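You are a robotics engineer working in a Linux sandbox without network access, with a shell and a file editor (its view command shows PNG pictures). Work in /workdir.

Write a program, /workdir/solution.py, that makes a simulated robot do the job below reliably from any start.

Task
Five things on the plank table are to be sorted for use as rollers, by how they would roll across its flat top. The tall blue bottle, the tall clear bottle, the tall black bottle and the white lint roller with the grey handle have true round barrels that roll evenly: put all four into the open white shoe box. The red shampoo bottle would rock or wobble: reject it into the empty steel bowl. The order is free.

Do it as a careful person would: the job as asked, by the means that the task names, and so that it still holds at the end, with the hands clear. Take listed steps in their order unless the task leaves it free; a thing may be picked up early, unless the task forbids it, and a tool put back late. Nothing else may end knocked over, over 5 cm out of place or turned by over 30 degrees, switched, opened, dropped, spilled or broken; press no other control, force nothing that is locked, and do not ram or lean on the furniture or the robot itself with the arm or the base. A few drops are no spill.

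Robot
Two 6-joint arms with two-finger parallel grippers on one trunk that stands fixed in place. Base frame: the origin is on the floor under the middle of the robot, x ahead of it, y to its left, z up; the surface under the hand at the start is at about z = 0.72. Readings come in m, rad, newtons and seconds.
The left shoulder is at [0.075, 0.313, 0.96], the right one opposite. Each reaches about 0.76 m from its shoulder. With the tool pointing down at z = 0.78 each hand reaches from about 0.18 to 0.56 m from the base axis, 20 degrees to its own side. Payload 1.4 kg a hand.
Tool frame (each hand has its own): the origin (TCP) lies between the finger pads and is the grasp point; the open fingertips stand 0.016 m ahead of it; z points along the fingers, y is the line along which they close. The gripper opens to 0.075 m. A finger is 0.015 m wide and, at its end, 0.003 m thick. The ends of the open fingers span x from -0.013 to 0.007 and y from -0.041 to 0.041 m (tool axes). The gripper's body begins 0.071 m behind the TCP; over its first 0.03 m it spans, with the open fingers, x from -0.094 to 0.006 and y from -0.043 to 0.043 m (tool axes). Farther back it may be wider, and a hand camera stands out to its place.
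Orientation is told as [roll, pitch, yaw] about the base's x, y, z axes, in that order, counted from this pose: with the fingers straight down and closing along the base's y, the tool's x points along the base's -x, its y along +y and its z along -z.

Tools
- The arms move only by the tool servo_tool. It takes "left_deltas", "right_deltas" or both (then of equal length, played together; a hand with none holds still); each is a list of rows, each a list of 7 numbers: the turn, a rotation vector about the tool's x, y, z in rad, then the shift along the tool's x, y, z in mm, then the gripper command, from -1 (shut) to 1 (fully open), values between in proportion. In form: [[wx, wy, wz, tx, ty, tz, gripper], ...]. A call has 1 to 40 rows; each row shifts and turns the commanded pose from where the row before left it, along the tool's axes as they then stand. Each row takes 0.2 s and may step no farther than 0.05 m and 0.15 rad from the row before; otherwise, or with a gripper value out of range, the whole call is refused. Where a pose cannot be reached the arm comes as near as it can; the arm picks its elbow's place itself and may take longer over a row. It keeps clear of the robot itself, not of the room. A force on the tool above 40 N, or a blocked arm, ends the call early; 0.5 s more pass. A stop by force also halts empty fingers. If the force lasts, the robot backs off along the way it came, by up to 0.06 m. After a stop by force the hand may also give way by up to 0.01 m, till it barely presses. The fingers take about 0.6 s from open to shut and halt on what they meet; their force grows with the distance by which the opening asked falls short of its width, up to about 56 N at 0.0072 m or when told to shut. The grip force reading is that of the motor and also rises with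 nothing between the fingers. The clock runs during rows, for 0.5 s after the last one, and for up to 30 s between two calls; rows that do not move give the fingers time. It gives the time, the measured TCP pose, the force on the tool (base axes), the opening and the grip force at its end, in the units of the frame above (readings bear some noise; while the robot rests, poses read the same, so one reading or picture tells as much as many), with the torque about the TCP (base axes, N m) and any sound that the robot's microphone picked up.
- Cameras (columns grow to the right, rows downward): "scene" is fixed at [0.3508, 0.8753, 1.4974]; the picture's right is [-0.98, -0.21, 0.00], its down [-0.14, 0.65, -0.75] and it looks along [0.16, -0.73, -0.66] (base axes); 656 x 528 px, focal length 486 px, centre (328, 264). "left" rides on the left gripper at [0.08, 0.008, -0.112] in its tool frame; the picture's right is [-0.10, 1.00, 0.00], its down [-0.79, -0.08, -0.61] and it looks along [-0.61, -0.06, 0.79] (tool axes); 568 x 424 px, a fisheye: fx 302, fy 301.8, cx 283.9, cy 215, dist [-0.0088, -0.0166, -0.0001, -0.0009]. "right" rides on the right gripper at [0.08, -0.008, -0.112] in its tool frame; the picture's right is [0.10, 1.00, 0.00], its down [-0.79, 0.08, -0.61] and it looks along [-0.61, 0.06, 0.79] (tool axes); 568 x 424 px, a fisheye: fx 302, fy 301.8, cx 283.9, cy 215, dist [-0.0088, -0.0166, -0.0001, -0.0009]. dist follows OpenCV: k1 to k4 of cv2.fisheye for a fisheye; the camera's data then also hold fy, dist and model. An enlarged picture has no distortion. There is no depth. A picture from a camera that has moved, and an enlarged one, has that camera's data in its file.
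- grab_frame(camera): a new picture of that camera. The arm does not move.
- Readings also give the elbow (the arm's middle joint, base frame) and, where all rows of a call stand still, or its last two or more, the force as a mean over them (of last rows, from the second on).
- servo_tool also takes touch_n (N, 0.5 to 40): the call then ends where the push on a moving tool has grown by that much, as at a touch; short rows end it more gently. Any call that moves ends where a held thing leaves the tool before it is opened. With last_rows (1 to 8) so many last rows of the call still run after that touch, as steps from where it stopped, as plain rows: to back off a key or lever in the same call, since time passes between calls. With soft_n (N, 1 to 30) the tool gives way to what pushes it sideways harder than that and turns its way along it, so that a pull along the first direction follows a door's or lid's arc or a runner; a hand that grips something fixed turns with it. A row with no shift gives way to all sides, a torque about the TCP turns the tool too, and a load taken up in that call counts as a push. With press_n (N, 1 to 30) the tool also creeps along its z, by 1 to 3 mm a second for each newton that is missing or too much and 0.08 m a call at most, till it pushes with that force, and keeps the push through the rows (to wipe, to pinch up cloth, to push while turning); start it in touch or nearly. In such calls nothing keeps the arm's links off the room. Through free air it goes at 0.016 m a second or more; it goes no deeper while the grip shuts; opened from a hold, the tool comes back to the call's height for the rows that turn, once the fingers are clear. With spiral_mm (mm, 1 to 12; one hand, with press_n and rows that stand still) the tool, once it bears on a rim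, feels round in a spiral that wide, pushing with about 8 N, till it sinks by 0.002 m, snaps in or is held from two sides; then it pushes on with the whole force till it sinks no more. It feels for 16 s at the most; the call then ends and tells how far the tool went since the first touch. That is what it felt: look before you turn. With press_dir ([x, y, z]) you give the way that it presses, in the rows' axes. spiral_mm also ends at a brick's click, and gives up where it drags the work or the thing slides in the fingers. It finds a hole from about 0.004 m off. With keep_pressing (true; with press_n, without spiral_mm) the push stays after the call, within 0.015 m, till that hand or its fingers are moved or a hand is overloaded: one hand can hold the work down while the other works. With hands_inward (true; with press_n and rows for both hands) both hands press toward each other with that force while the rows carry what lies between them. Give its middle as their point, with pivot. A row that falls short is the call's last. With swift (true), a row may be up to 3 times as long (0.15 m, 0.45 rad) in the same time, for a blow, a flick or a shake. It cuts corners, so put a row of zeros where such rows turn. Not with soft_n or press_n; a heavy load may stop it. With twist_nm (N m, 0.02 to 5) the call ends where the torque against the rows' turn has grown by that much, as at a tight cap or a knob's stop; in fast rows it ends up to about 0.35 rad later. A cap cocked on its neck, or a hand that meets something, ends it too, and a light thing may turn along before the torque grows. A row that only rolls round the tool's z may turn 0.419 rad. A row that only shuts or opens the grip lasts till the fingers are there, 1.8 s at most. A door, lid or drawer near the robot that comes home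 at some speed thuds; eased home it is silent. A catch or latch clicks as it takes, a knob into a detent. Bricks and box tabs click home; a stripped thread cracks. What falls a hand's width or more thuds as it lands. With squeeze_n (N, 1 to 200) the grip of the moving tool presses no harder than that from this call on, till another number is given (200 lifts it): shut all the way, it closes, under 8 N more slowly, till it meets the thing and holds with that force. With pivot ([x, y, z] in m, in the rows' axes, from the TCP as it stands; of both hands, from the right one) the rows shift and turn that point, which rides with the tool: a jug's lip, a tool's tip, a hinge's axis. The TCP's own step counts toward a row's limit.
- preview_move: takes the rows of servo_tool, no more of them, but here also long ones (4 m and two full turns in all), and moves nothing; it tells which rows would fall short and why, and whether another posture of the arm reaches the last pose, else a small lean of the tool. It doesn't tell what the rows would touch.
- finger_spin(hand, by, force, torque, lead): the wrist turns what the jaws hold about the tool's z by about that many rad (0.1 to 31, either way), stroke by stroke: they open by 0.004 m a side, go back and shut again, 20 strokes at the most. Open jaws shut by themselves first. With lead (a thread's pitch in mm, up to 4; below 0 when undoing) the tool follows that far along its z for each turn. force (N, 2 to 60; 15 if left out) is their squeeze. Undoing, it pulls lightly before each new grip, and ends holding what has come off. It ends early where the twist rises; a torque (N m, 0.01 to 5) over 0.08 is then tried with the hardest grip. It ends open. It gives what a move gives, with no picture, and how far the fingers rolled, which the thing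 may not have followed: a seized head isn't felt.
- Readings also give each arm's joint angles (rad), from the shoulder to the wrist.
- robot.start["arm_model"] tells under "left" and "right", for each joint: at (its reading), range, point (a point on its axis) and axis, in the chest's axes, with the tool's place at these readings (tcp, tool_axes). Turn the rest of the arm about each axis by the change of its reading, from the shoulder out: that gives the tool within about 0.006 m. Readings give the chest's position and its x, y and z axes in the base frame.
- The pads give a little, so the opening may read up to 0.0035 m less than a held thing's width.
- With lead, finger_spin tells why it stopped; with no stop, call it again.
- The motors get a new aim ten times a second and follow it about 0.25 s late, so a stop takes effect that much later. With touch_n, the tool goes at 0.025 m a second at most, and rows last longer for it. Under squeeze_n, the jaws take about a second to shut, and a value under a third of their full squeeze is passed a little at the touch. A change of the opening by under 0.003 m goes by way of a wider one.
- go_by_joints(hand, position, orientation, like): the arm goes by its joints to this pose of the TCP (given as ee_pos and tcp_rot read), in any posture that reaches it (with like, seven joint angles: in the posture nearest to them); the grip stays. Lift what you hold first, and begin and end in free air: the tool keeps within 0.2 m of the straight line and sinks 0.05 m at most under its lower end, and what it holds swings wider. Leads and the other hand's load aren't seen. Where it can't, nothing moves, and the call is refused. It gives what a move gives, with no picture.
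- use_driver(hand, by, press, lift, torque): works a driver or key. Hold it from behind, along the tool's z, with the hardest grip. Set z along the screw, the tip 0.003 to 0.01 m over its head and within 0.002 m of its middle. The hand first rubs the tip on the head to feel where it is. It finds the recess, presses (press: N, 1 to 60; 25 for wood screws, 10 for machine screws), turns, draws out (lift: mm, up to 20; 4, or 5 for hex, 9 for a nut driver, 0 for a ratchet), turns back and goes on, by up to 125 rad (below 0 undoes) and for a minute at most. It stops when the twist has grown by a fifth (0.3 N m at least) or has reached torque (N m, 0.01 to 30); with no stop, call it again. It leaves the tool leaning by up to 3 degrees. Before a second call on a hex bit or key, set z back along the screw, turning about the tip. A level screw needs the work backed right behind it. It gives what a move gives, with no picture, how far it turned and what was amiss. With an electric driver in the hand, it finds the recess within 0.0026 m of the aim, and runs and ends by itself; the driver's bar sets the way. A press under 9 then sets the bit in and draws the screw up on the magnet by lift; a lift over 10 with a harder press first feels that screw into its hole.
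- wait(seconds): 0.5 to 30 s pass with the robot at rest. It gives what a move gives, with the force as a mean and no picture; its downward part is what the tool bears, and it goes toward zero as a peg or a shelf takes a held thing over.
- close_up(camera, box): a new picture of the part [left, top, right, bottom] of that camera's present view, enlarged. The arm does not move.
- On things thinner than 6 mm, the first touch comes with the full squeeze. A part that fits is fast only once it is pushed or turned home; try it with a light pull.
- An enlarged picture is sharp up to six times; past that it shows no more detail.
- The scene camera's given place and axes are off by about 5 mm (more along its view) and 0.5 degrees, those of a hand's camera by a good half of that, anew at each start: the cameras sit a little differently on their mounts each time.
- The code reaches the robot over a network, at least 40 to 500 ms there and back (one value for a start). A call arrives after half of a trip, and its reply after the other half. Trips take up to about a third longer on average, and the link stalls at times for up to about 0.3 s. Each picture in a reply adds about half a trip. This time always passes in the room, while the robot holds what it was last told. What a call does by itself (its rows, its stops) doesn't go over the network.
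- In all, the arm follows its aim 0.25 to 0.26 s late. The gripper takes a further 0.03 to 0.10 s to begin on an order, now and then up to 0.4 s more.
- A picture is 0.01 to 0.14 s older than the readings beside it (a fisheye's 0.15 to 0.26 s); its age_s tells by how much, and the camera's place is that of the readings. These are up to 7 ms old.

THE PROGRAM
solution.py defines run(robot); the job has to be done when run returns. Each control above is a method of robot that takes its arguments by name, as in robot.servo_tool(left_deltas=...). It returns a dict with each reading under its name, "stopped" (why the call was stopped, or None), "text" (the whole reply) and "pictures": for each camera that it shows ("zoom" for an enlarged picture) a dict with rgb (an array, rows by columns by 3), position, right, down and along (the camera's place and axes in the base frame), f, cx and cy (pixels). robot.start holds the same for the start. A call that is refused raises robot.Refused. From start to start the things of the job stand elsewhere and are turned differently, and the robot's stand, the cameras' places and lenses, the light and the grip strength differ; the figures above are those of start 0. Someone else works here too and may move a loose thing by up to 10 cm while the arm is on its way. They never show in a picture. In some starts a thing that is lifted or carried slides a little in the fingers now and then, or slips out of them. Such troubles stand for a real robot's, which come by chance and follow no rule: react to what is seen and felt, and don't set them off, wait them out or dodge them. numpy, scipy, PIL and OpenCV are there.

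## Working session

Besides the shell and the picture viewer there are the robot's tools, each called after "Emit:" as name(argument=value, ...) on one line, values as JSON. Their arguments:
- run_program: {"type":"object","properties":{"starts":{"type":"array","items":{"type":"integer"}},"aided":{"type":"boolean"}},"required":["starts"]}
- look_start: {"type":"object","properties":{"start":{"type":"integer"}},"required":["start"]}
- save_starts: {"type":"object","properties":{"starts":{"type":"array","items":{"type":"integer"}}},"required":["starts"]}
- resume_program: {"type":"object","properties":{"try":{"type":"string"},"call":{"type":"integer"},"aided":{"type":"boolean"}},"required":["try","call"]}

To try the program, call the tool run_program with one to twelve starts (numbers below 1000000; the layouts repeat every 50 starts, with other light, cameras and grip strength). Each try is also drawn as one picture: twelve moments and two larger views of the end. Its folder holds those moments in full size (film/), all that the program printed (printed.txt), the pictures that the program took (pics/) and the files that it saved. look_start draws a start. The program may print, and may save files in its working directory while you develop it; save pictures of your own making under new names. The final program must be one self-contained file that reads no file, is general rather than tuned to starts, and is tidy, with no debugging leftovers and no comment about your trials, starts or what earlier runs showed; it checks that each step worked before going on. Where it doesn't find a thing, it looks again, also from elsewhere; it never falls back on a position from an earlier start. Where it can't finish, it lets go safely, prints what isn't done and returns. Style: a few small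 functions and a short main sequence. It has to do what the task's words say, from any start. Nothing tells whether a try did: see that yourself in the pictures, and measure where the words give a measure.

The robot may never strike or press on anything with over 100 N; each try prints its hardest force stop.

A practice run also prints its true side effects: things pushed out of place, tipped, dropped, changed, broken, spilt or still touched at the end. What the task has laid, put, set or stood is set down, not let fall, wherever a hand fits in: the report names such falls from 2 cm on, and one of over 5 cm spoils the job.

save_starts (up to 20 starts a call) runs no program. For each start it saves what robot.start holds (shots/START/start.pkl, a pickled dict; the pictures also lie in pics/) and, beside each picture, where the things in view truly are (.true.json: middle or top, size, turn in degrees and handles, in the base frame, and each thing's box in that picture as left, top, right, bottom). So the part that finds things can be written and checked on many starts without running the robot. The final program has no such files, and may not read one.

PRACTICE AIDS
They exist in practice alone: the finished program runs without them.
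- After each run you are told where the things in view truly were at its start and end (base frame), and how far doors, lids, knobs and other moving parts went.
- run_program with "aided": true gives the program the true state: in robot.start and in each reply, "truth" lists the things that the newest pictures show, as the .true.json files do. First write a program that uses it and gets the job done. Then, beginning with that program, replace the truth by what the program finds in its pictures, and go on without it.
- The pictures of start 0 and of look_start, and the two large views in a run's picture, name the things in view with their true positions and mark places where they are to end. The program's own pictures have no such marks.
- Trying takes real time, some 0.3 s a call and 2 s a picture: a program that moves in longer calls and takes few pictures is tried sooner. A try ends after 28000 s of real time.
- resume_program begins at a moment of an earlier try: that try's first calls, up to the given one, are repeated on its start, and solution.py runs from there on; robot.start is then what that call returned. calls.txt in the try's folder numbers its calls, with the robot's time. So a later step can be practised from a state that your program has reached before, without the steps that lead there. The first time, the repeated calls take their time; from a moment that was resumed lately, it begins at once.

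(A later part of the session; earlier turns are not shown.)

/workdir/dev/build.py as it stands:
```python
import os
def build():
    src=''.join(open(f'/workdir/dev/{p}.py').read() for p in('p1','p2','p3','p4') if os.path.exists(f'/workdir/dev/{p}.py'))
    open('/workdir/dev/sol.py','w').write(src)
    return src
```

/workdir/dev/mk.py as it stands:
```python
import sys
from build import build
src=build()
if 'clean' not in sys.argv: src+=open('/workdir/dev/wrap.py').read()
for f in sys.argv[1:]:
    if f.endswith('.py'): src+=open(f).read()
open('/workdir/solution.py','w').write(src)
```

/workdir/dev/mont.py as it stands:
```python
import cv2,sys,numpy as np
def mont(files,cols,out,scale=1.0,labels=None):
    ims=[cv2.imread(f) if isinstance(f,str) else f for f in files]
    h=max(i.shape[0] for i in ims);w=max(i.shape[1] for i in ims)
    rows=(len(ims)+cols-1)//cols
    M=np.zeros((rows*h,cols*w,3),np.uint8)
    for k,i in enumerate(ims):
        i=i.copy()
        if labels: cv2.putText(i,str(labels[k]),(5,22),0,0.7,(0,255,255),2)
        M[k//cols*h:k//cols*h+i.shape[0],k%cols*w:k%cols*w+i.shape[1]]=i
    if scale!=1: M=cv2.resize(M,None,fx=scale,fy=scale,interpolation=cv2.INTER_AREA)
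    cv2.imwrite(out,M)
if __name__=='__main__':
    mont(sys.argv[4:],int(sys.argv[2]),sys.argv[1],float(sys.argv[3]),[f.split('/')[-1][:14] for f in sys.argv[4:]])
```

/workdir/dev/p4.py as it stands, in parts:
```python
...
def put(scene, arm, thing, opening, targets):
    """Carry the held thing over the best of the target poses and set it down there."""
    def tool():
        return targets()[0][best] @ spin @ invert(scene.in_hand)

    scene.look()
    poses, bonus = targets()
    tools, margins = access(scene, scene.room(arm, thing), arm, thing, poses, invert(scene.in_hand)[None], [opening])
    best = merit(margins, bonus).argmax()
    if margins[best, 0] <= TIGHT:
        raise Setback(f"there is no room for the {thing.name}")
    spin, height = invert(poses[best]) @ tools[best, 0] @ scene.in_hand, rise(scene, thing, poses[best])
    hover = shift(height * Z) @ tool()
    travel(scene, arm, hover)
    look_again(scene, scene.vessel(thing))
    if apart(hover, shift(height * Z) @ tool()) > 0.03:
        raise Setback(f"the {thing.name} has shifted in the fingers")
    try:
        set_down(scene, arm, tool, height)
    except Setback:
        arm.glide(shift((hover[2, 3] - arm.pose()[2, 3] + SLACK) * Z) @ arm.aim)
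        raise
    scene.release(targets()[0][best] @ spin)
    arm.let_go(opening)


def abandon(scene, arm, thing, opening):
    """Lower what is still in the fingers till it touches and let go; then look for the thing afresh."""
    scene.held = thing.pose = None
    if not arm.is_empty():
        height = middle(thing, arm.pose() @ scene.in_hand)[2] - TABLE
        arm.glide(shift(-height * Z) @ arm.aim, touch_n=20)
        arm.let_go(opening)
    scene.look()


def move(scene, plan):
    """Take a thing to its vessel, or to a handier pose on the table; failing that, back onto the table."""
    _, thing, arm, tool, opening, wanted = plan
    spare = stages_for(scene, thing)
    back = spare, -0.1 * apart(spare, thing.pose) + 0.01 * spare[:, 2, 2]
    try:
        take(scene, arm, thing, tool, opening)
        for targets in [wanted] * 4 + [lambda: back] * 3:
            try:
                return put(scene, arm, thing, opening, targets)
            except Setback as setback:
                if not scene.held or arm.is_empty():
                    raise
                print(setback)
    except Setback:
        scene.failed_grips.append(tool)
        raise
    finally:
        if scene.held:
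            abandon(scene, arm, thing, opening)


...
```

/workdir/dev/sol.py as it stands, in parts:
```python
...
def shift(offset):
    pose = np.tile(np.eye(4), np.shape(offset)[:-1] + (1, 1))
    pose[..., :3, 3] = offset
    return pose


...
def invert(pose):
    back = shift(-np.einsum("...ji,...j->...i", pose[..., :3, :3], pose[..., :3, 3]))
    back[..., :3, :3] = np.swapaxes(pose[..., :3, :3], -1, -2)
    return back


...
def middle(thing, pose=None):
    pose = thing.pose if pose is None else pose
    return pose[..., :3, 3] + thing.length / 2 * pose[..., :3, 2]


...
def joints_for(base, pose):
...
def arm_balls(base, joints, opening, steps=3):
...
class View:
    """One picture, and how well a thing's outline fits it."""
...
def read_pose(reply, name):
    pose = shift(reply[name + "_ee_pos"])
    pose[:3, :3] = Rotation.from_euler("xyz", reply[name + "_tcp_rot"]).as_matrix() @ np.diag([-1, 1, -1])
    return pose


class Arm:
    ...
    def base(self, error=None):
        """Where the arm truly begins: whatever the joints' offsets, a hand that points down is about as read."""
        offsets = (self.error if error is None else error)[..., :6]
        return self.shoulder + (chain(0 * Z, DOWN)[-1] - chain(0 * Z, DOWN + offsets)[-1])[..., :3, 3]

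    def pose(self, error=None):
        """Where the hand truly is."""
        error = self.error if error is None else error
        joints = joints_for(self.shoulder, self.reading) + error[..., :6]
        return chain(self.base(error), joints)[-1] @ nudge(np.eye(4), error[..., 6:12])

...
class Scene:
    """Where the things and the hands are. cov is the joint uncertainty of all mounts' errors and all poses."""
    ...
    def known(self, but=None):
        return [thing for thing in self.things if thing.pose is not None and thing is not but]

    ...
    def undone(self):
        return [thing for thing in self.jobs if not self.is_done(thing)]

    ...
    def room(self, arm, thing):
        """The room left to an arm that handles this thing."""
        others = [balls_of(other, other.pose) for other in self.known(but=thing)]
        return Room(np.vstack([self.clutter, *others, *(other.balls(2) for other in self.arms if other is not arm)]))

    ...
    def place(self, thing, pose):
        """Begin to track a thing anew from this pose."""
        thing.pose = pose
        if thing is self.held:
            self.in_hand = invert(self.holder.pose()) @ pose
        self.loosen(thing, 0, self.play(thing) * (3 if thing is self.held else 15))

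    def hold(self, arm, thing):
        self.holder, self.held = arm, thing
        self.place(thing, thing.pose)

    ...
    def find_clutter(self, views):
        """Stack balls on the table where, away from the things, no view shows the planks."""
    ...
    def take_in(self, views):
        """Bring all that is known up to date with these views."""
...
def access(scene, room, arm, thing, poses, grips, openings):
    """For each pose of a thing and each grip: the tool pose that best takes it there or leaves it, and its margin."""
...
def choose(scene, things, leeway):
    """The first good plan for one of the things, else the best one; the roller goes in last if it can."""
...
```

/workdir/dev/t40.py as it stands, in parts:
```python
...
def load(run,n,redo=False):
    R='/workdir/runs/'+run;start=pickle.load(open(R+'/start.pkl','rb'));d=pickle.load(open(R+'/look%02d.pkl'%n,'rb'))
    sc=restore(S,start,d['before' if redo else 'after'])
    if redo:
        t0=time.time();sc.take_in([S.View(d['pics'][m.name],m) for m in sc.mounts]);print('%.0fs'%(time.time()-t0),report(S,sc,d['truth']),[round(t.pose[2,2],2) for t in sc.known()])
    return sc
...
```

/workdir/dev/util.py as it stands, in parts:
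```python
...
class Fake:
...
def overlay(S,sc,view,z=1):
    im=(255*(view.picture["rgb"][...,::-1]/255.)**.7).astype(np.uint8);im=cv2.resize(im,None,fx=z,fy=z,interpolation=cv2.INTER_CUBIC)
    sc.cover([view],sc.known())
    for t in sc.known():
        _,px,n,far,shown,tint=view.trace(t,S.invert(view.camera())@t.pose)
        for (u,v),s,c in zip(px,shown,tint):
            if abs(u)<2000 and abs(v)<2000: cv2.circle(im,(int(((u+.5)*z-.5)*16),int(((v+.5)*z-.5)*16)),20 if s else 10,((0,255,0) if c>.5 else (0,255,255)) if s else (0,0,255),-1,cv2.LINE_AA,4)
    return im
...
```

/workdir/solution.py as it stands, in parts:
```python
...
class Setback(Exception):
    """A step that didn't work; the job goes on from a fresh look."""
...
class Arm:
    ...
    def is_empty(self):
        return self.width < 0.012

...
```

View /workdir/runs/026_start42/film.png

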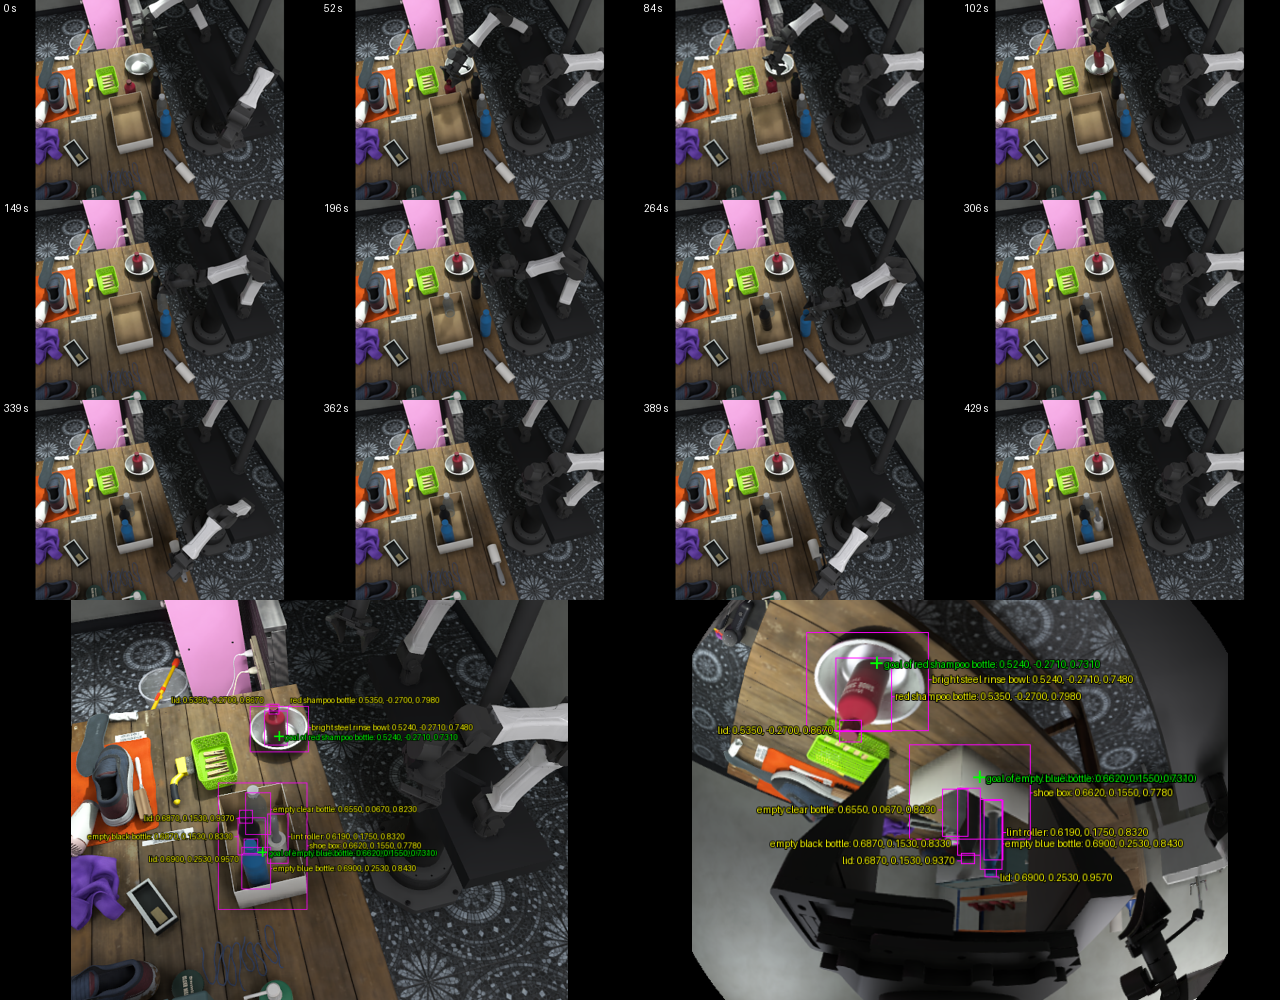

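View /workdir/runs/026_start45/film.png

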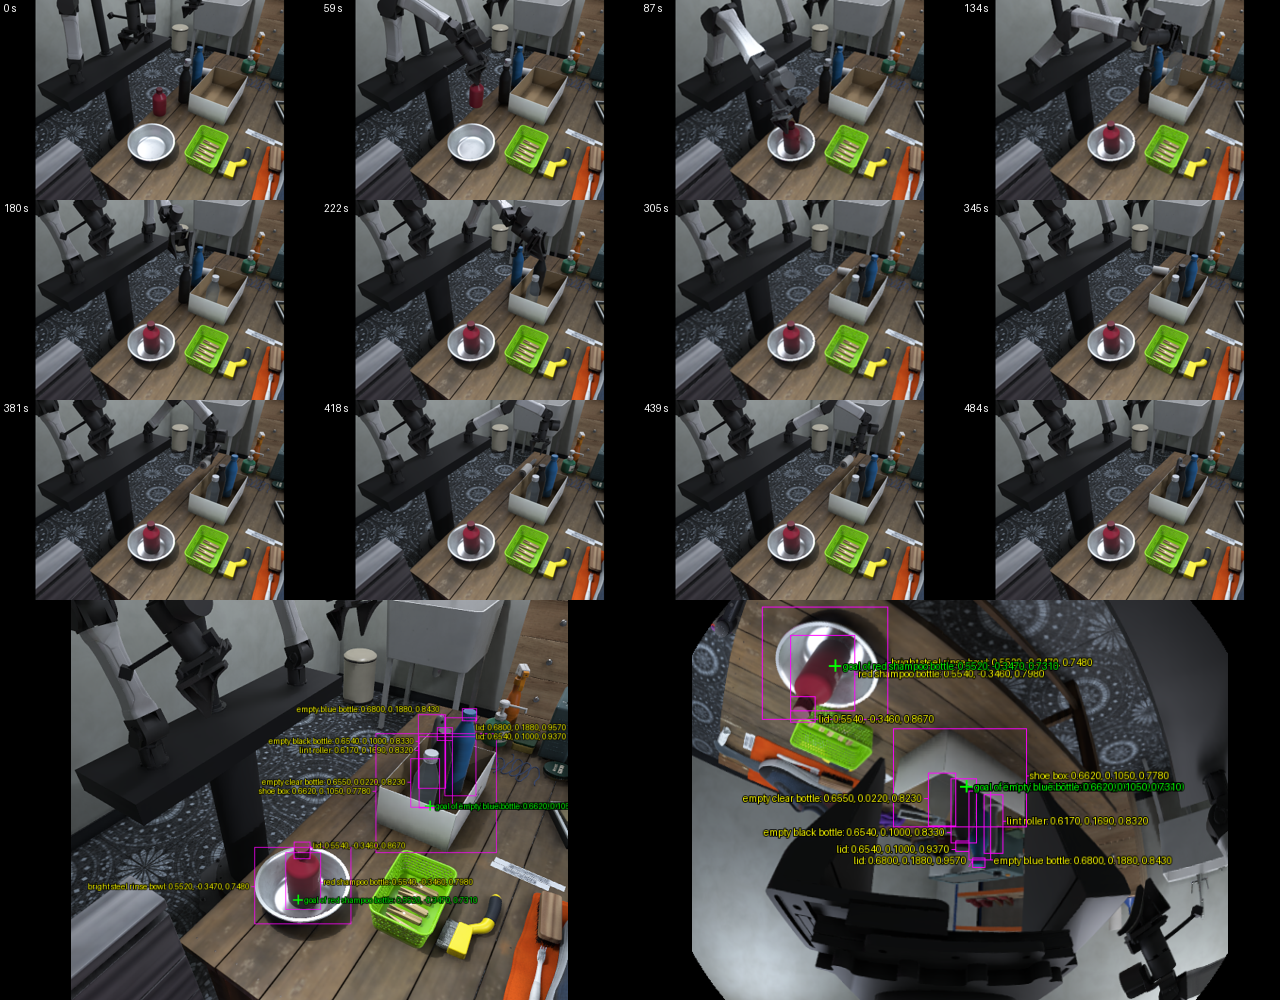

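View /workdir/runs/027_start48/film.png

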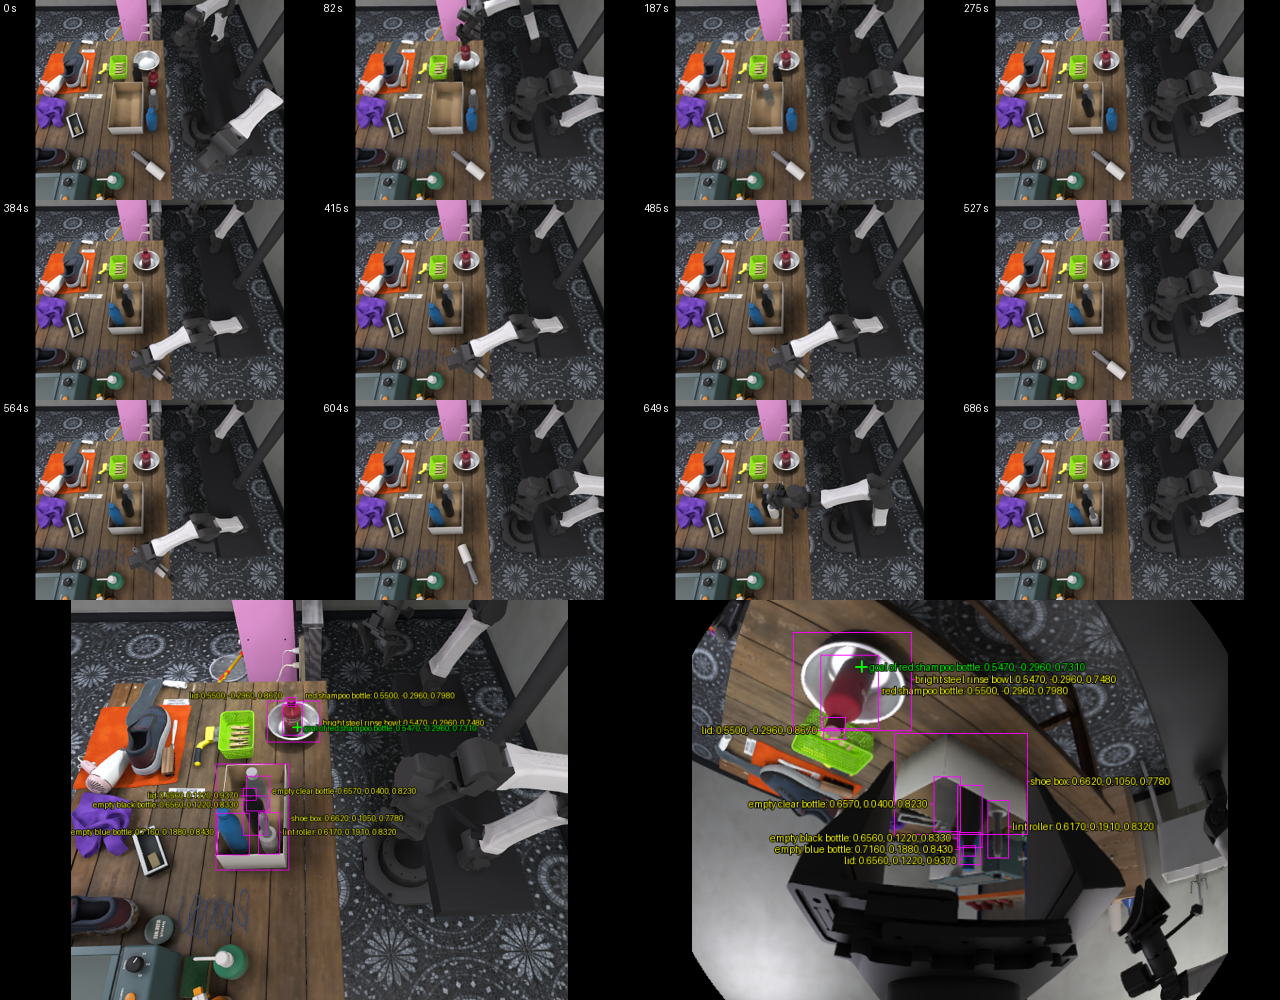

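```bash
cd /workdir/runs/027_start48; awk '{printf "%s:%s:%s ",$1,$2,substr($4,1,1)}' calls.txt | cut -c1-6000; echo; ls pics | grep scene.png | tr '\n' ' '; cat pics/000_scene.json; cat /workdir/dev/util.py; cat /workdir/dev/wrap.py
```

```text
1:3.4:s 2:10.9:s 3:11.3:g 4:12.2:g 5:13.0:g 6:47.5:s 7:48.0:g 8:48.8:g 9:49.6:g 10:53.3:s 11:55.1:s 12:56.8:s 13:58.8:s 14:59.3:g 15:60.1:g 16:60.9:g 17:64.3:s 18:66.3:s 19:66.7:g 20:67.5:g 21:68.3:g 22:76.3:s 23:76.7:g 24:77.5:g 25:78.3:g 26:82.2:s 27:85.2:s 28:85.6:g 29:86.4:g 30:87.2:g 31:92.2:s 32:93.9:s 33:95.7:s 34:97.4:s 35:99.2:s 36:100.8:s 37:102.7:s 38:107.0:s 39:107.4:g 40:108.2:g 41:109.0:g 42:122.1:s 43:122.6:g 44:123.5:g 45:124.2:g 46:127.7:s 47:129.4:s 48:131.2:s 49:133.1:s 50:133.6:g 51:134.4:g 52:135.2:g 53:138.5:s 54:140.5:s 55:140.9:g 56:141.7:g 57:142.5:g 58:150.6:s 59:151.1:g 60:151.9:g 61:152.7:g 62:157.0:s 63:164.0:s 64:164.4:g 65:165.2:g 66:166.0:g 67:171.1:s 68:172.8:s 69:174.6:s 70:176.3:s 71:178.1:s 72:179.6:s 73:181.6:s 74:187.5:s 75:187.9:g 76:188.8:g 77:189.5:g 78:203.0:s 79:203.4:g 80:204.3:g 81:205.1:g 82:208.8:s 83:210.5:s 84:212.3:s 85:214.2:s 86:214.7:g 87:215.5:g 88:216.3:g 89:219.8:s 90:221.7:s 91:222.2:g 92:223.1:g 93:223.8:g 94:234.1:s 95:234.6:g 96:235.4:g 97:236.2:g 98:240.8:s 99:248.0:s 100:248.5:g 101:249.3:g 102:250.1:g 103:255.3:s 104:257.1:s 105:258.8:s 106:260.6:s 107:262.3:s 108:263.9:s 109:265.8:s 110:274.5:s 111:274.9:g 112:275.8:g 113:276.5:g 114:284.8:s 115:285.2:g 116:286.1:g 117:286.8:g 118:290.4:s 119:292.1:s 120:293.9:s 121:295.8:s 122:296.2:g 123:297.0:g 124:297.8:g 125:301.3:s 126:303.2:s 127:303.6:g 128:304.5:g 129:305.3:g 130:313.6:s 131:314.0:g 132:314.9:g 133:315.6:g 134:320.2:s 135:327.2:s 136:327.6:g 137:328.4:g 138:329.2:g 139:334.8:s 140:336.5:s 141:338.3:s 142:340.1:s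 143:341.8:s 144:343.5:s 145:345.5:s 146:352.5:s 147:352.9:g 148:353.8:g 149:354.5:g 150:364.7:s 151:365.1:g 152:366.0:g 153:366.8:g 154:370.6:s 155:372.4:s 156:374.1:s 157:376.1:s 158:376.5:g 159:377.3:g 160:378.1:g 161:382.1:s 162:384.0:s 163:384.5:g 164:385.3:g 165:386.1:g 166:390.4:s 167:392.3:s 168:392.7:g 169:393.6:g 170:394.4:g 171:397.3:g 172:398.1:g 173:398.9:g 174:401.8:g 175:402.7:g 176:403.5:g 177:406.1:g 178:407.1:g 179:407.8:g 180:410.4:g 181:411.3:g 182:412.1:g 183:414.8:g 184:415.6:g 185:416.4:g 186:419.1:g 187:419.9:g 188:420.7:g 189:430.4:s 190:432.3:s 191:434.4:s 192:434.9:g 193:435.7:g 194:436.4:g 195:445.8:s 196:446.2:g 197:447.0:g 198:447.8:g 199:457.0:s 200:457.4:g 201:458.2:g 202:459.1:g 203:462.6:s 204:464.4:s 205:466.1:s 206:468.1:s 207:468.6:g 208:469.4:g 209:470.1:g 210:474.1:s 211:476.1:s 212:476.6:g 213:477.4:g 214:478.2:g 215:480.8:g 216:481.7:g 217:482.4:g 218:485.2:g 219:486.0:g 220:486.8:g 221:489.3:g 222:490.1:g 223:490.8:g 224:493.1:g 225:494.0:g 226:494.8:g 227:497.1:g 228:497.9:g 229:498.7:g 230:501.1:g 231:501.9:g 232:502.7:g 233:511.9:s 234:514.0:s 235:516.2:s 236:516.6:g 237:517.4:g 238:518.2:g 239:526.8:s 240:527.3:g 241:528.1:g 242:528.9:g 243:537.6:s 244:538.1:g 245:538.9:g 246:539.6:g 247:543.0:s 248:544.7:s 249:546.5:s 250:548.4:s 251:548.9:g 252:549.7:g 253:550.4:g 254:554.0:s 255:555.9:s 256:556.4:g 257:557.2:g 258:557.9:g 259:561.2:s 260:563.2:s 261:563.6:g 262:564.4:g 263:565.3:g 264:575.5:s 265:575.9:g 266:576.8:g 267:577.5:g 268:581.5:s 269:581.9:g 270:582.7:g 271:583.5:g 272:588.1:s 273:589.8:s 274:591.6:s 275:593.5:s 276:595.7:s 277:603.4:s 278:603.8:g 279:604.6:g 280:605.4:g 281:615.5:s 282:616.0:g 283:616.8:g 284:617.5:g 285:620.8:s 286:622.5:s 287:624.3:s 288:626.2:s 289:626.7:g 290:627.5:g 291:628.3:g 292:631.5:s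 293:633.4:s 294:633.8:g 295:634.7:g 296:635.4:g 297:646.9:s 298:648.8:s 299:649.4:g 300:650.2:g 301:651.0:g 302:659.5:s 303:660.0:g 304:660.8:g 305:661.5:g 306:667.0:s 307:668.7:s 308:670.5:s 309:672.2:s 310:674.0:s 311:675.6:s 312:677.5:s 313:683.4:s 314:683.8:g 315:684.6:g 316:685.4:g 

000_scene.png 004_scene.png 009_scene.png 018_scene.png 024_scene.png 029_scene.png 035_scene.png 049_scene.png 054_scene.png 062_scene.png 067_scene.png 072_scene.png 078_scene.png 091_scene.png 096_scene.png 104_scene.png 109_scene.png 114_scene.png 120_scene.png 132_scene.png 136_scene.png 143_scene.png 148_scene.png 152_scene.png 157_scene.png 169_scene.png 173_scene.png 180_scene.png 185_scene.png 190_scene.png 193_scene.png 196_scene.png 199_scene.png 202_scene.png 205_scene.png 208_scene.png 214_scene.png 218_scene.png 222_scene.png 229_scene.png 234_scene.png 237_scene.png 240_scene.png 243_scene.png 246_scene.png 249_scene.png 252_scene.png 258_scene.png 262_scene.png 266_scene.png 273_scene.png 278_scene.png 283_scene.png 287_scene.png 291_scene.png 300_scene.png 304_scene.png 311_scene.png 316_scene.png 321_scene.png 325_scene.png 336_scene.png {"position": [0.4898, 0.6195, 1.761], "right": [-0.9995, 0.0309, 0.0], "down": [0.0269, 0.8676, -0.4965], "along": [-0.0154, -0.4963, -0.868], "f": 462.0, "cx": 328.0, "cy": 264.0, "age_s": 0.029}import sys,json,pickle,time
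sys.path.insert(0,'/workdir/dev');sys.path.insert(0,'/workdir')
import numpy as np,cv2
np.set_printoptions(suppress=True,linewidth=220)
from mont import mont
NAMES={'blue bottle':'empty blue bottle','black bottle':'empty black bottle','clear bottle':'empty clear bottle','steel bowl':'bright steel rinse bowl'}
def truth_of(s):
    T={}
    for c in('scene','left','right'):
        for o in json.load(open(f'/workdir/shots/{s}/pics/000_{c}.true.json'))['things']: T[o['name']]=o
    return T
class Fake:
    def __init__(s,d): s.start=d
def overlay(S,sc,view,z=1):
    im=(255*(view.picture["rgb"][...,::-1]/255.)**.7).astype(np.uint8);im=cv2.resize(im,None,fx=z,fy=z,interpolation=cv2.INTER_CUBIC)
    sc.cover([view],sc.known())
    for t in sc.known():
        _,px,n,far,shown,tint=view.trace(t,S.invert(view.camera())@t.pose)
        for (u,v),s,c in zip(px,shown,tint):
            if abs(u)<2000 and abs(v)<2000: cv2.circle(im,(int(((u+.5)*z-.5)*16),int(((v+.5)*z-.5)*16)),20 if s else 10,((0,255,0) if c>.5 else (0,255,255)) if s else (0,0,255),-1,cv2.LINE_AA,4)
    return im
def true_pose(S,t,o):
    c=np.array(o['centre']);y=np.radians(o['yaw'])
    if t.name=='lint roller': return S.resting(t,np.array([c[0],c[1],y+np.pi,np.pi/2]))
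    return S.shift([c[0],c[1],.72])@S.turn(S.Z,y if t.name=='shoe box' else 0.)
def restore(S,start,st,only_readings=False):
    import copy
    sc=S.Scene(Fake(start));by={t.name:t for t in sc.things}
    for m in sc.mounts:
        for k,v in st['mounts'][m.name].items():
            if not only_readings or k in('reading','width','aim','opening'): setattr(m,k,copy.deepcopy(v))
    if not only_readings:
        for t in sc.things:
            t.pose=st['poses'][t.name]
        sc.held=by.get(st['held']);sc.holder={a.name:a for a in sc.arms}.get(st['holder']);sc.in_hand=st['in_hand'];sc.clutter=st['clutter'];sc.table=st['table'];sc.cov=st['cov'].copy();sc.last_seen={by[k]:v for k,v in st['last'].items()}
    return sc
def report(S,sc,T):
    out=[];sc.cover(sc.views,sc.known())
    for t in sc.things:
        o=T.get(NAMES.get(t.name,t.name))
        if t.pose is None: out.append(t.name[:3]+' ---');continue
        sh,m=S.tally(sc.views,t,t.pose,.003)
        e='%d,%d'%tuple((S.middle(t)-o['centre'])[:2]*1000) if o else '?'
        out.append('%s %s %.1f/%d'%(t.name[:3],e,sh,100*m/max(sh,1e-6)))
    return '|'.join(out)
def surveys():
    import glob
    out=[]
    for f in sorted(glob.glob('/workdir/runs/*/survey.pkl')):
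        start,data=pickle.load(open(f,'rb'));s=int(f.split('start')[1].split('/')[0])
        out.append((s,start,data,truth_of(s%50)))
    for f in sorted(glob.glob('/workdir/runs/*/look00.pkl')):
        s=int(f.split('start')[1].split('/')[0])
        if s not in [o[0] for o in out] and s%50<30: out.append((s,pickle.load(open(f.replace('look00','start'),'rb')),[pickle.load(open(f,'rb'))],truth_of(s%50)))
    return out


# ================================================================ DEV LOGGING
import pickle, time, sys, copy
_NAMES={'blue bottle':'empty blue bottle','black bottle':'empty black bottle','clear bottle':'empty clear bottle','steel bowl':'bright steel rinse bowl'}
_LOG={'n':0,'truth':{}}
def _state(sc):
    return dict(poses={t.name:None if t.pose is None else t.pose.copy() for t in sc.things},
        mounts={m.name:{k:copy.deepcopy(v) for k,v in vars(m).items() if k!='robot'} for m in sc.mounts},
        held=sc.held and sc.held.name,holder=sc.holder and sc.holder.name,in_hand=sc.in_hand,clutter=sc.clutter,table=sc.table,cov=sc.cov.copy(),
        last={t.name:v for t,v in sc.last_seen.items()})
class _Robot:
    def __init__(s,r): s.r=r; s.start=r.start; s.Refused=r.Refused; s.t=0; s.pics={}
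    def __getattr__(s,k):
        def call(**kw):
            out=getattr(s.r,k)(**kw); s.t=out.get('t',s.t)
            for o in out.get('truth') or []: _LOG['truth'][o['name']]=o
            s.pics.update(out.get('pictures') or {})
            if k=='servo_tool':
                h='left' if 'left_deltas' in kw else 'right'
                _LOG.setdefault('calls',[]).append((out['t'],h,len(kw[h+'_deltas']),kw.get('touch_n'),out[h+'_ee_pos'],out[h+'_gripper_width'],out[h+'_wrist_force'],out['stopped'],out['text']))
                if 'squeeze_n' in kw: _say('GRIP',kw['squeeze_n'],out[h+'_gripper_width'],out[h+'_grasp_force'])
                if 'out of reach' in out['text']: _say('REACH',[l for l in out['text'].split('\n') if 'out of reach' in l][0][:250])
                if out['stopped'] and 'as much as was asked' not in out['stopped']: _say('STOP',out['stopped'])
            return out
        return call
def _say(*a):
    with open('dev.txt','a') as f: print('%5.1f'%_LOG['robot'].t,*a,file=f)
_look=Scene.look
def _look2(sc):
    before=_state(sc);_LOG['truth']={};t0=time.process_time();_look(sc);n=_LOG['n'];_LOG['n']+=1
    tag=sys._getframe(1).f_code.co_name
    if tag=='look_again': tag=sys._getframe(2).f_code.co_name
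    pickle.dump(dict(tag=tag,before=before,after=_state(sc),pics=dict(sc.robot.pics),truth=_LOG['truth']),open('look%02d.pkl'%n,'wb'))
    out=[]
    for t in sc.things:
        o=_LOG['truth'].get(_NAMES.get(t.name,t.name))
        if t.pose is None: out.append(t.name[:3]+' ---');continue
        sc.cover(sc.views,[t]);sh,m=tally(sc.views,t,t.pose,.003)
        e='%d,%d,%d'%tuple((middle(t)-o['centre'])*1000) if o else '%d,%d,%d'%tuple(middle(t)*1000)
        out.append('%s %s %.1f/%d'%(t.name[:3],e,sh,100*m/max(sh,1e-6)))
    _say('L%02d'%n,tag[:6],'%.0fs'%(time.process_time()-t0),'|'.join(out))
Scene.look=_look2
_move=move
def move(sc,plan):
    m,thing,arm,tool,opening,stages=plan
    g=invert(thing.pose)@tool;_LOG['mv']=_LOG.get('mv',0)+1
    if _LOG['mv']>11: raise _Abort()
    _say('MOVE',thing.name,arm.name,'merit %.0f'%(m*1000),'h %.3f'%g[2,3],'gamma %.0f'%np.degrees(np.arctan2(-g[2,2],-g[2,0])),'staged' if len(stages()[0]) not in (9,44) else '')
    return _move(sc,plan)
_reach_for=reach_for
def reach_for(sc,arm,thing,grip):
    _reach_for(sc,arm,thing,grip);g=thing.pose@grip
    _say('GRASP off',(1000*(invert(g)@arm.pose())[:3,3]).round(1),'rot %.0f'%(1000*norm(twist_between(g,arm.pose())[:3])))
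_follow=Arm.follow
def _follow2(arm,way,**k):
    f=sys._getframe(1)
    if f.f_code.co_name=='travel':
        m=f.f_locals['margins']*1000
        if m[3:-3].min()<20: _say('TRAVEL',f.f_back.f_code.co_name,arm.name[0],' '.join('%d'%x for x in m[[0,2,4,7,10,13,16,19,22,25,27]]),'min %d'%m.min())
    return _follow(arm,way,**k)
Arm.follow=_follow2
_release=Scene.release
def _release2(sc,pose):
    arm=sc.holder;P=arm.pose()@sc.in_hand;_say('RELEASE',sc.held.name,'at',(P[:3,3]*1000).round(),'tilt %.1f'%np.degrees(np.arccos(P[2,2])),'w',arm.width)
    return _release(sc,pose)
Scene.release=_release2
_init=Setback.__init__
def _init2(s,*a):
    _say('SETBACK',*a);_init(s,*a);_LOG['sb']=_LOG.get('sb',0)+1
    if _LOG['sb']>9: raise _Abort()
class _Abort(BaseException): pass
Setback.__init__=_init2
_run=run
def run(robot):
    _LOG['robot']=_Robot(robot);t0=time.time()
    pickle.dump(robot.start,open('start.pkl','wb'))
    try: _run(_LOG['robot'])
    except _Abort: print('DEV ABORT')
    finally:
        pickle.dump(_LOG.get('calls'),open('calls.pkl','wb'));_say('END real %.0fs cpu %.0fs'%(time.time()-t0,time.process_time()))
```

```bash
cd /workdir/dev; cat > t44.py <<'E'
from util import *
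from build import build;build()
import sol as S,glob
from PIL import Image
R='/workdir/runs/027_start48/pics/'
def pic(n,c):
    d=json.load(open(R+'%03d_%s.json'%(n,c)));d['rgb']=np.array(Image.open(R+'%03d_%s.png'%(n,c)).convert('RGB'));return d
def cam(p):
    T=S.shift(p['position']);T[:3,:3]=S.Rotation.from_matrix(np.transpose([p['right'],p['down'],p['along']])).as_matrix();return T
d0=pickle.load(open('/workdir/shots/0/start.pkl','rb'))
seat={h:S.invert(S.read_pose(d0,h))@cam(d0['pictures'][h]) for h in('left','right')}
d0['pictures']['scene']=pic(0,'scene')
sc=S.Scene(Fake(d0));L=sc.arms[0]
def look(n,w=.075):
    P={c:pic(n+k,c) for k,c in enumerate(('scene','left','right'))}
    for a in sc.arms: a.reading=a.aim=cam(P[a.name])@S.invert(seat[a.name])
    L.width=w
    sc.take_in([S.View(P[m.name],m) for m in sc.mounts])
look(4);sc.find_clutter(sc.views)
for t,c in((sc.shampoo,[.55,-.296]),(sc.jobs[1],[.657,.04]),(sc.jobs[2],[.656,.122]),(sc.jobs[3],[.716,.188])): sc.place(t,S.shift([*c,.723]))
look(169);sc.find_clutter(sc.views);print([(t.name[:3],(S.middle(t)*1000).round()) for t in sc.known()])
plan=S.choose(sc,sc.undone(),0);g=S.invert(sc.roller.pose)@plan.tool
print('merit',plan.merit,'h',g[2,3],'gamma',np.degrees(np.arctan2(-g[2,2],-g[2,0])),len(plan.targets()[0]),'planned in hand',S.invert(g)[:3].round(3))
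for n in(173,180,185): look(n)
print('before grip',(S.invert(L.pose())@sc.roller.pose)[:3].round(3))
sc.hold(L,sc.roller)
ims=[]
for n in(190,193,196):
    look(n,.049);print(n,sc.in_hand[:3].round(3))
    poses,bonus=plan.targets()
    tools,m=S.access(sc,sc.room(L,sc.roller),L,sc.roller,poses,S.invert(sc.in_hand)[None],[plan.opening])
    k=m.argmax();b=S.arm_balls(L.base(),S.joints_for(L.base(),tools[k,0]),plan.opening)
    print('best margin',m.max(),'over table',(b[:,2]-b[:,3]).min()-S.TABLE)
cv2.imwrite('m1.png',np.hstack([overlay(S,sc,sc.views[1])[:424],overlay(S,sc,sc.views[0],2)[560:984,400:968]]))
E
OMP_NUM_THREADS=1 timeout 500 python3 t44.py
```

```text
[('blu', array([719., 188., 843.])), ('red', array([ 553., -294.,  799.])), ('ste', array([ 550., -294.,  748.])), ('sho', array([666., 104., 778.])), ('bla', array([658., 121., 833.])), ('lin', array([545., 442., 746.])), ('cle', array([659.,  39., 824.]))]
merit 0.015063256618777384 h 0.06201141590572486 gamma -4.999999999999992 345 planned in hand [[ 0.087  0.    -0.996  0.062]
 [ 0.     1.    -0.     0.   ]
 [ 0.996  0.     0.087 -0.006]]
before grip [[ 0.09  -0.002 -0.996  0.059]
 [-0.003  1.    -0.002  0.002]
 [ 0.996  0.004  0.09  -0.006]]
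190 [[-0.006  0.008 -1.     0.06 ]
 [-0.008  1.     0.008  0.   ]
 [ 1.     0.008 -0.006 -0.007]]
best margin 0.0020662162627147623 over table 0.000626429435403919
193 [[-0.006  0.008 -1.     0.06 ]
 [-0.008  1.     0.008  0.001]
 [ 1.     0.008 -0.006 -0.007]]
best margin 0.002656734273775687 over table 0.0007742806035345717
196 [[-0.007  0.008 -1.     0.06 ]
 [-0.008  1.     0.008  0.001]
 [ 1.     0.008 -0.007 -0.007]]
best margin 0.0027195847590929046 over table 0.000790063654924622
```

View /workdir/dev/m1.png

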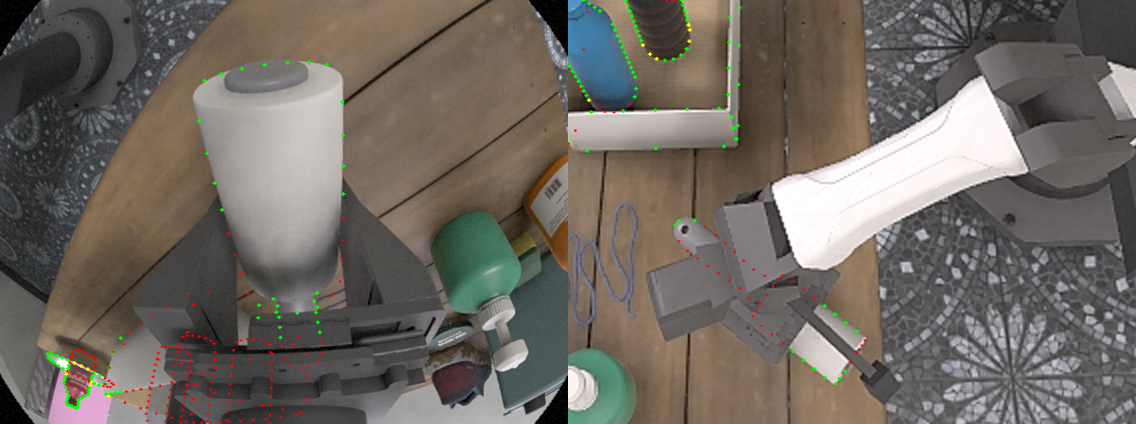

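```bash
cd /workdir/dev; cat > ed8.py <<'E'
s=open('p4.py').read()
def sub(a,b):
    global s
    assert s.count(a)==1,a
    s=s.replace(a,b)
sub('''    poses, bonus = targets()
    tools, margins''','''    poses, bonus = targets()
    poses = shift(0.003 * Z) @ poses  # the fingertips may meet the table this much before the thing does
    tools, margins''')
sub('''def abandon(scene''','''def deliver(scene, arm, thing, opening, targets, tries):
    """Try so many times to put the held thing on one of the target poses; tells whether it got there."""
    for _ in range(tries):
        try:
            put(scene, arm, thing, opening, targets)
            return True
        except Setback as setback:
            if not scene.held or arm.is_empty():
                raise
            print(setback)
    return False


def abandon(scene''')
sub('''        for targets in [wanted] * 4 + [lambda: back] * 3:
            try:
                return put(scene, arm, thing, opening, targets)
            except Setback as setback:
                if not scene.held or arm.is_empty():
                    raise
                print(setback)
''','''        if not deliver(scene, arm, thing, opening, wanted, tries=4):
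            deliver(scene, arm, thing, opening, lambda: back, tries=3)
            raise Setback(f"the {thing.name} needs another grip")
''')
open('p4.py','w').write(s)
E
python3 ed8.py; sed -i 's/    poses,bonus=plan.targets()/    poses,bonus=plan.targets();poses=S.shift(.003*S.Z)@poses/' t44.py; export OMP_NUM_THREADS=1; timeout 300 python3 t44.py | grep best; python3 mk.py clean; diff old7/solution_024.py ../solution.py; awk 'length>120' ../solution.py; timeout 250 python3 smoke.py | tail -5
```

```text
best margin 0.014000801322652879 over table 0.0036264294354040327
best margin 0.014591295633186027 over table 0.0037742806035360177
best margin 0.01465416277645738 over table 0.0037900636549229594
1145a1146
>     poses = shift(0.003 * Z) @ poses  # the fingertips may meet the table this much before the thing does
1164a1166,1178
> def deliver(scene, arm, thing, opening, targets, tries):
>     """Try so many times to put the held thing on one of the target poses; tells whether it got there."""
>     for _ in range(tries):
>         try:
>             put(scene, arm, thing, opening, targets)
>             return True
>         except Setback as setback:
>             if not scene.held or arm.is_empty():
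>                 raise
>             print(setback)
>     return False
> 
> 
1182,1188c1196,1198
<         for targets in [wanted] * 4 + [lambda: back] * 3:
<             try:
<                 return put(scene, arm, thing, opening, targets)
<             except Setback as setback:
<                 if not scene.held or arm.is_empty():
<                     raise
<                 print(setback)
---
>         if not deliver(scene, arm, thing, opening, wanted, tries=4):
>             deliver(scene, arm, thing, opening, lambda: back, tries=3)
>             raise Setback(f"the {thing.name} needs another grip")
All five things are sorted.
```

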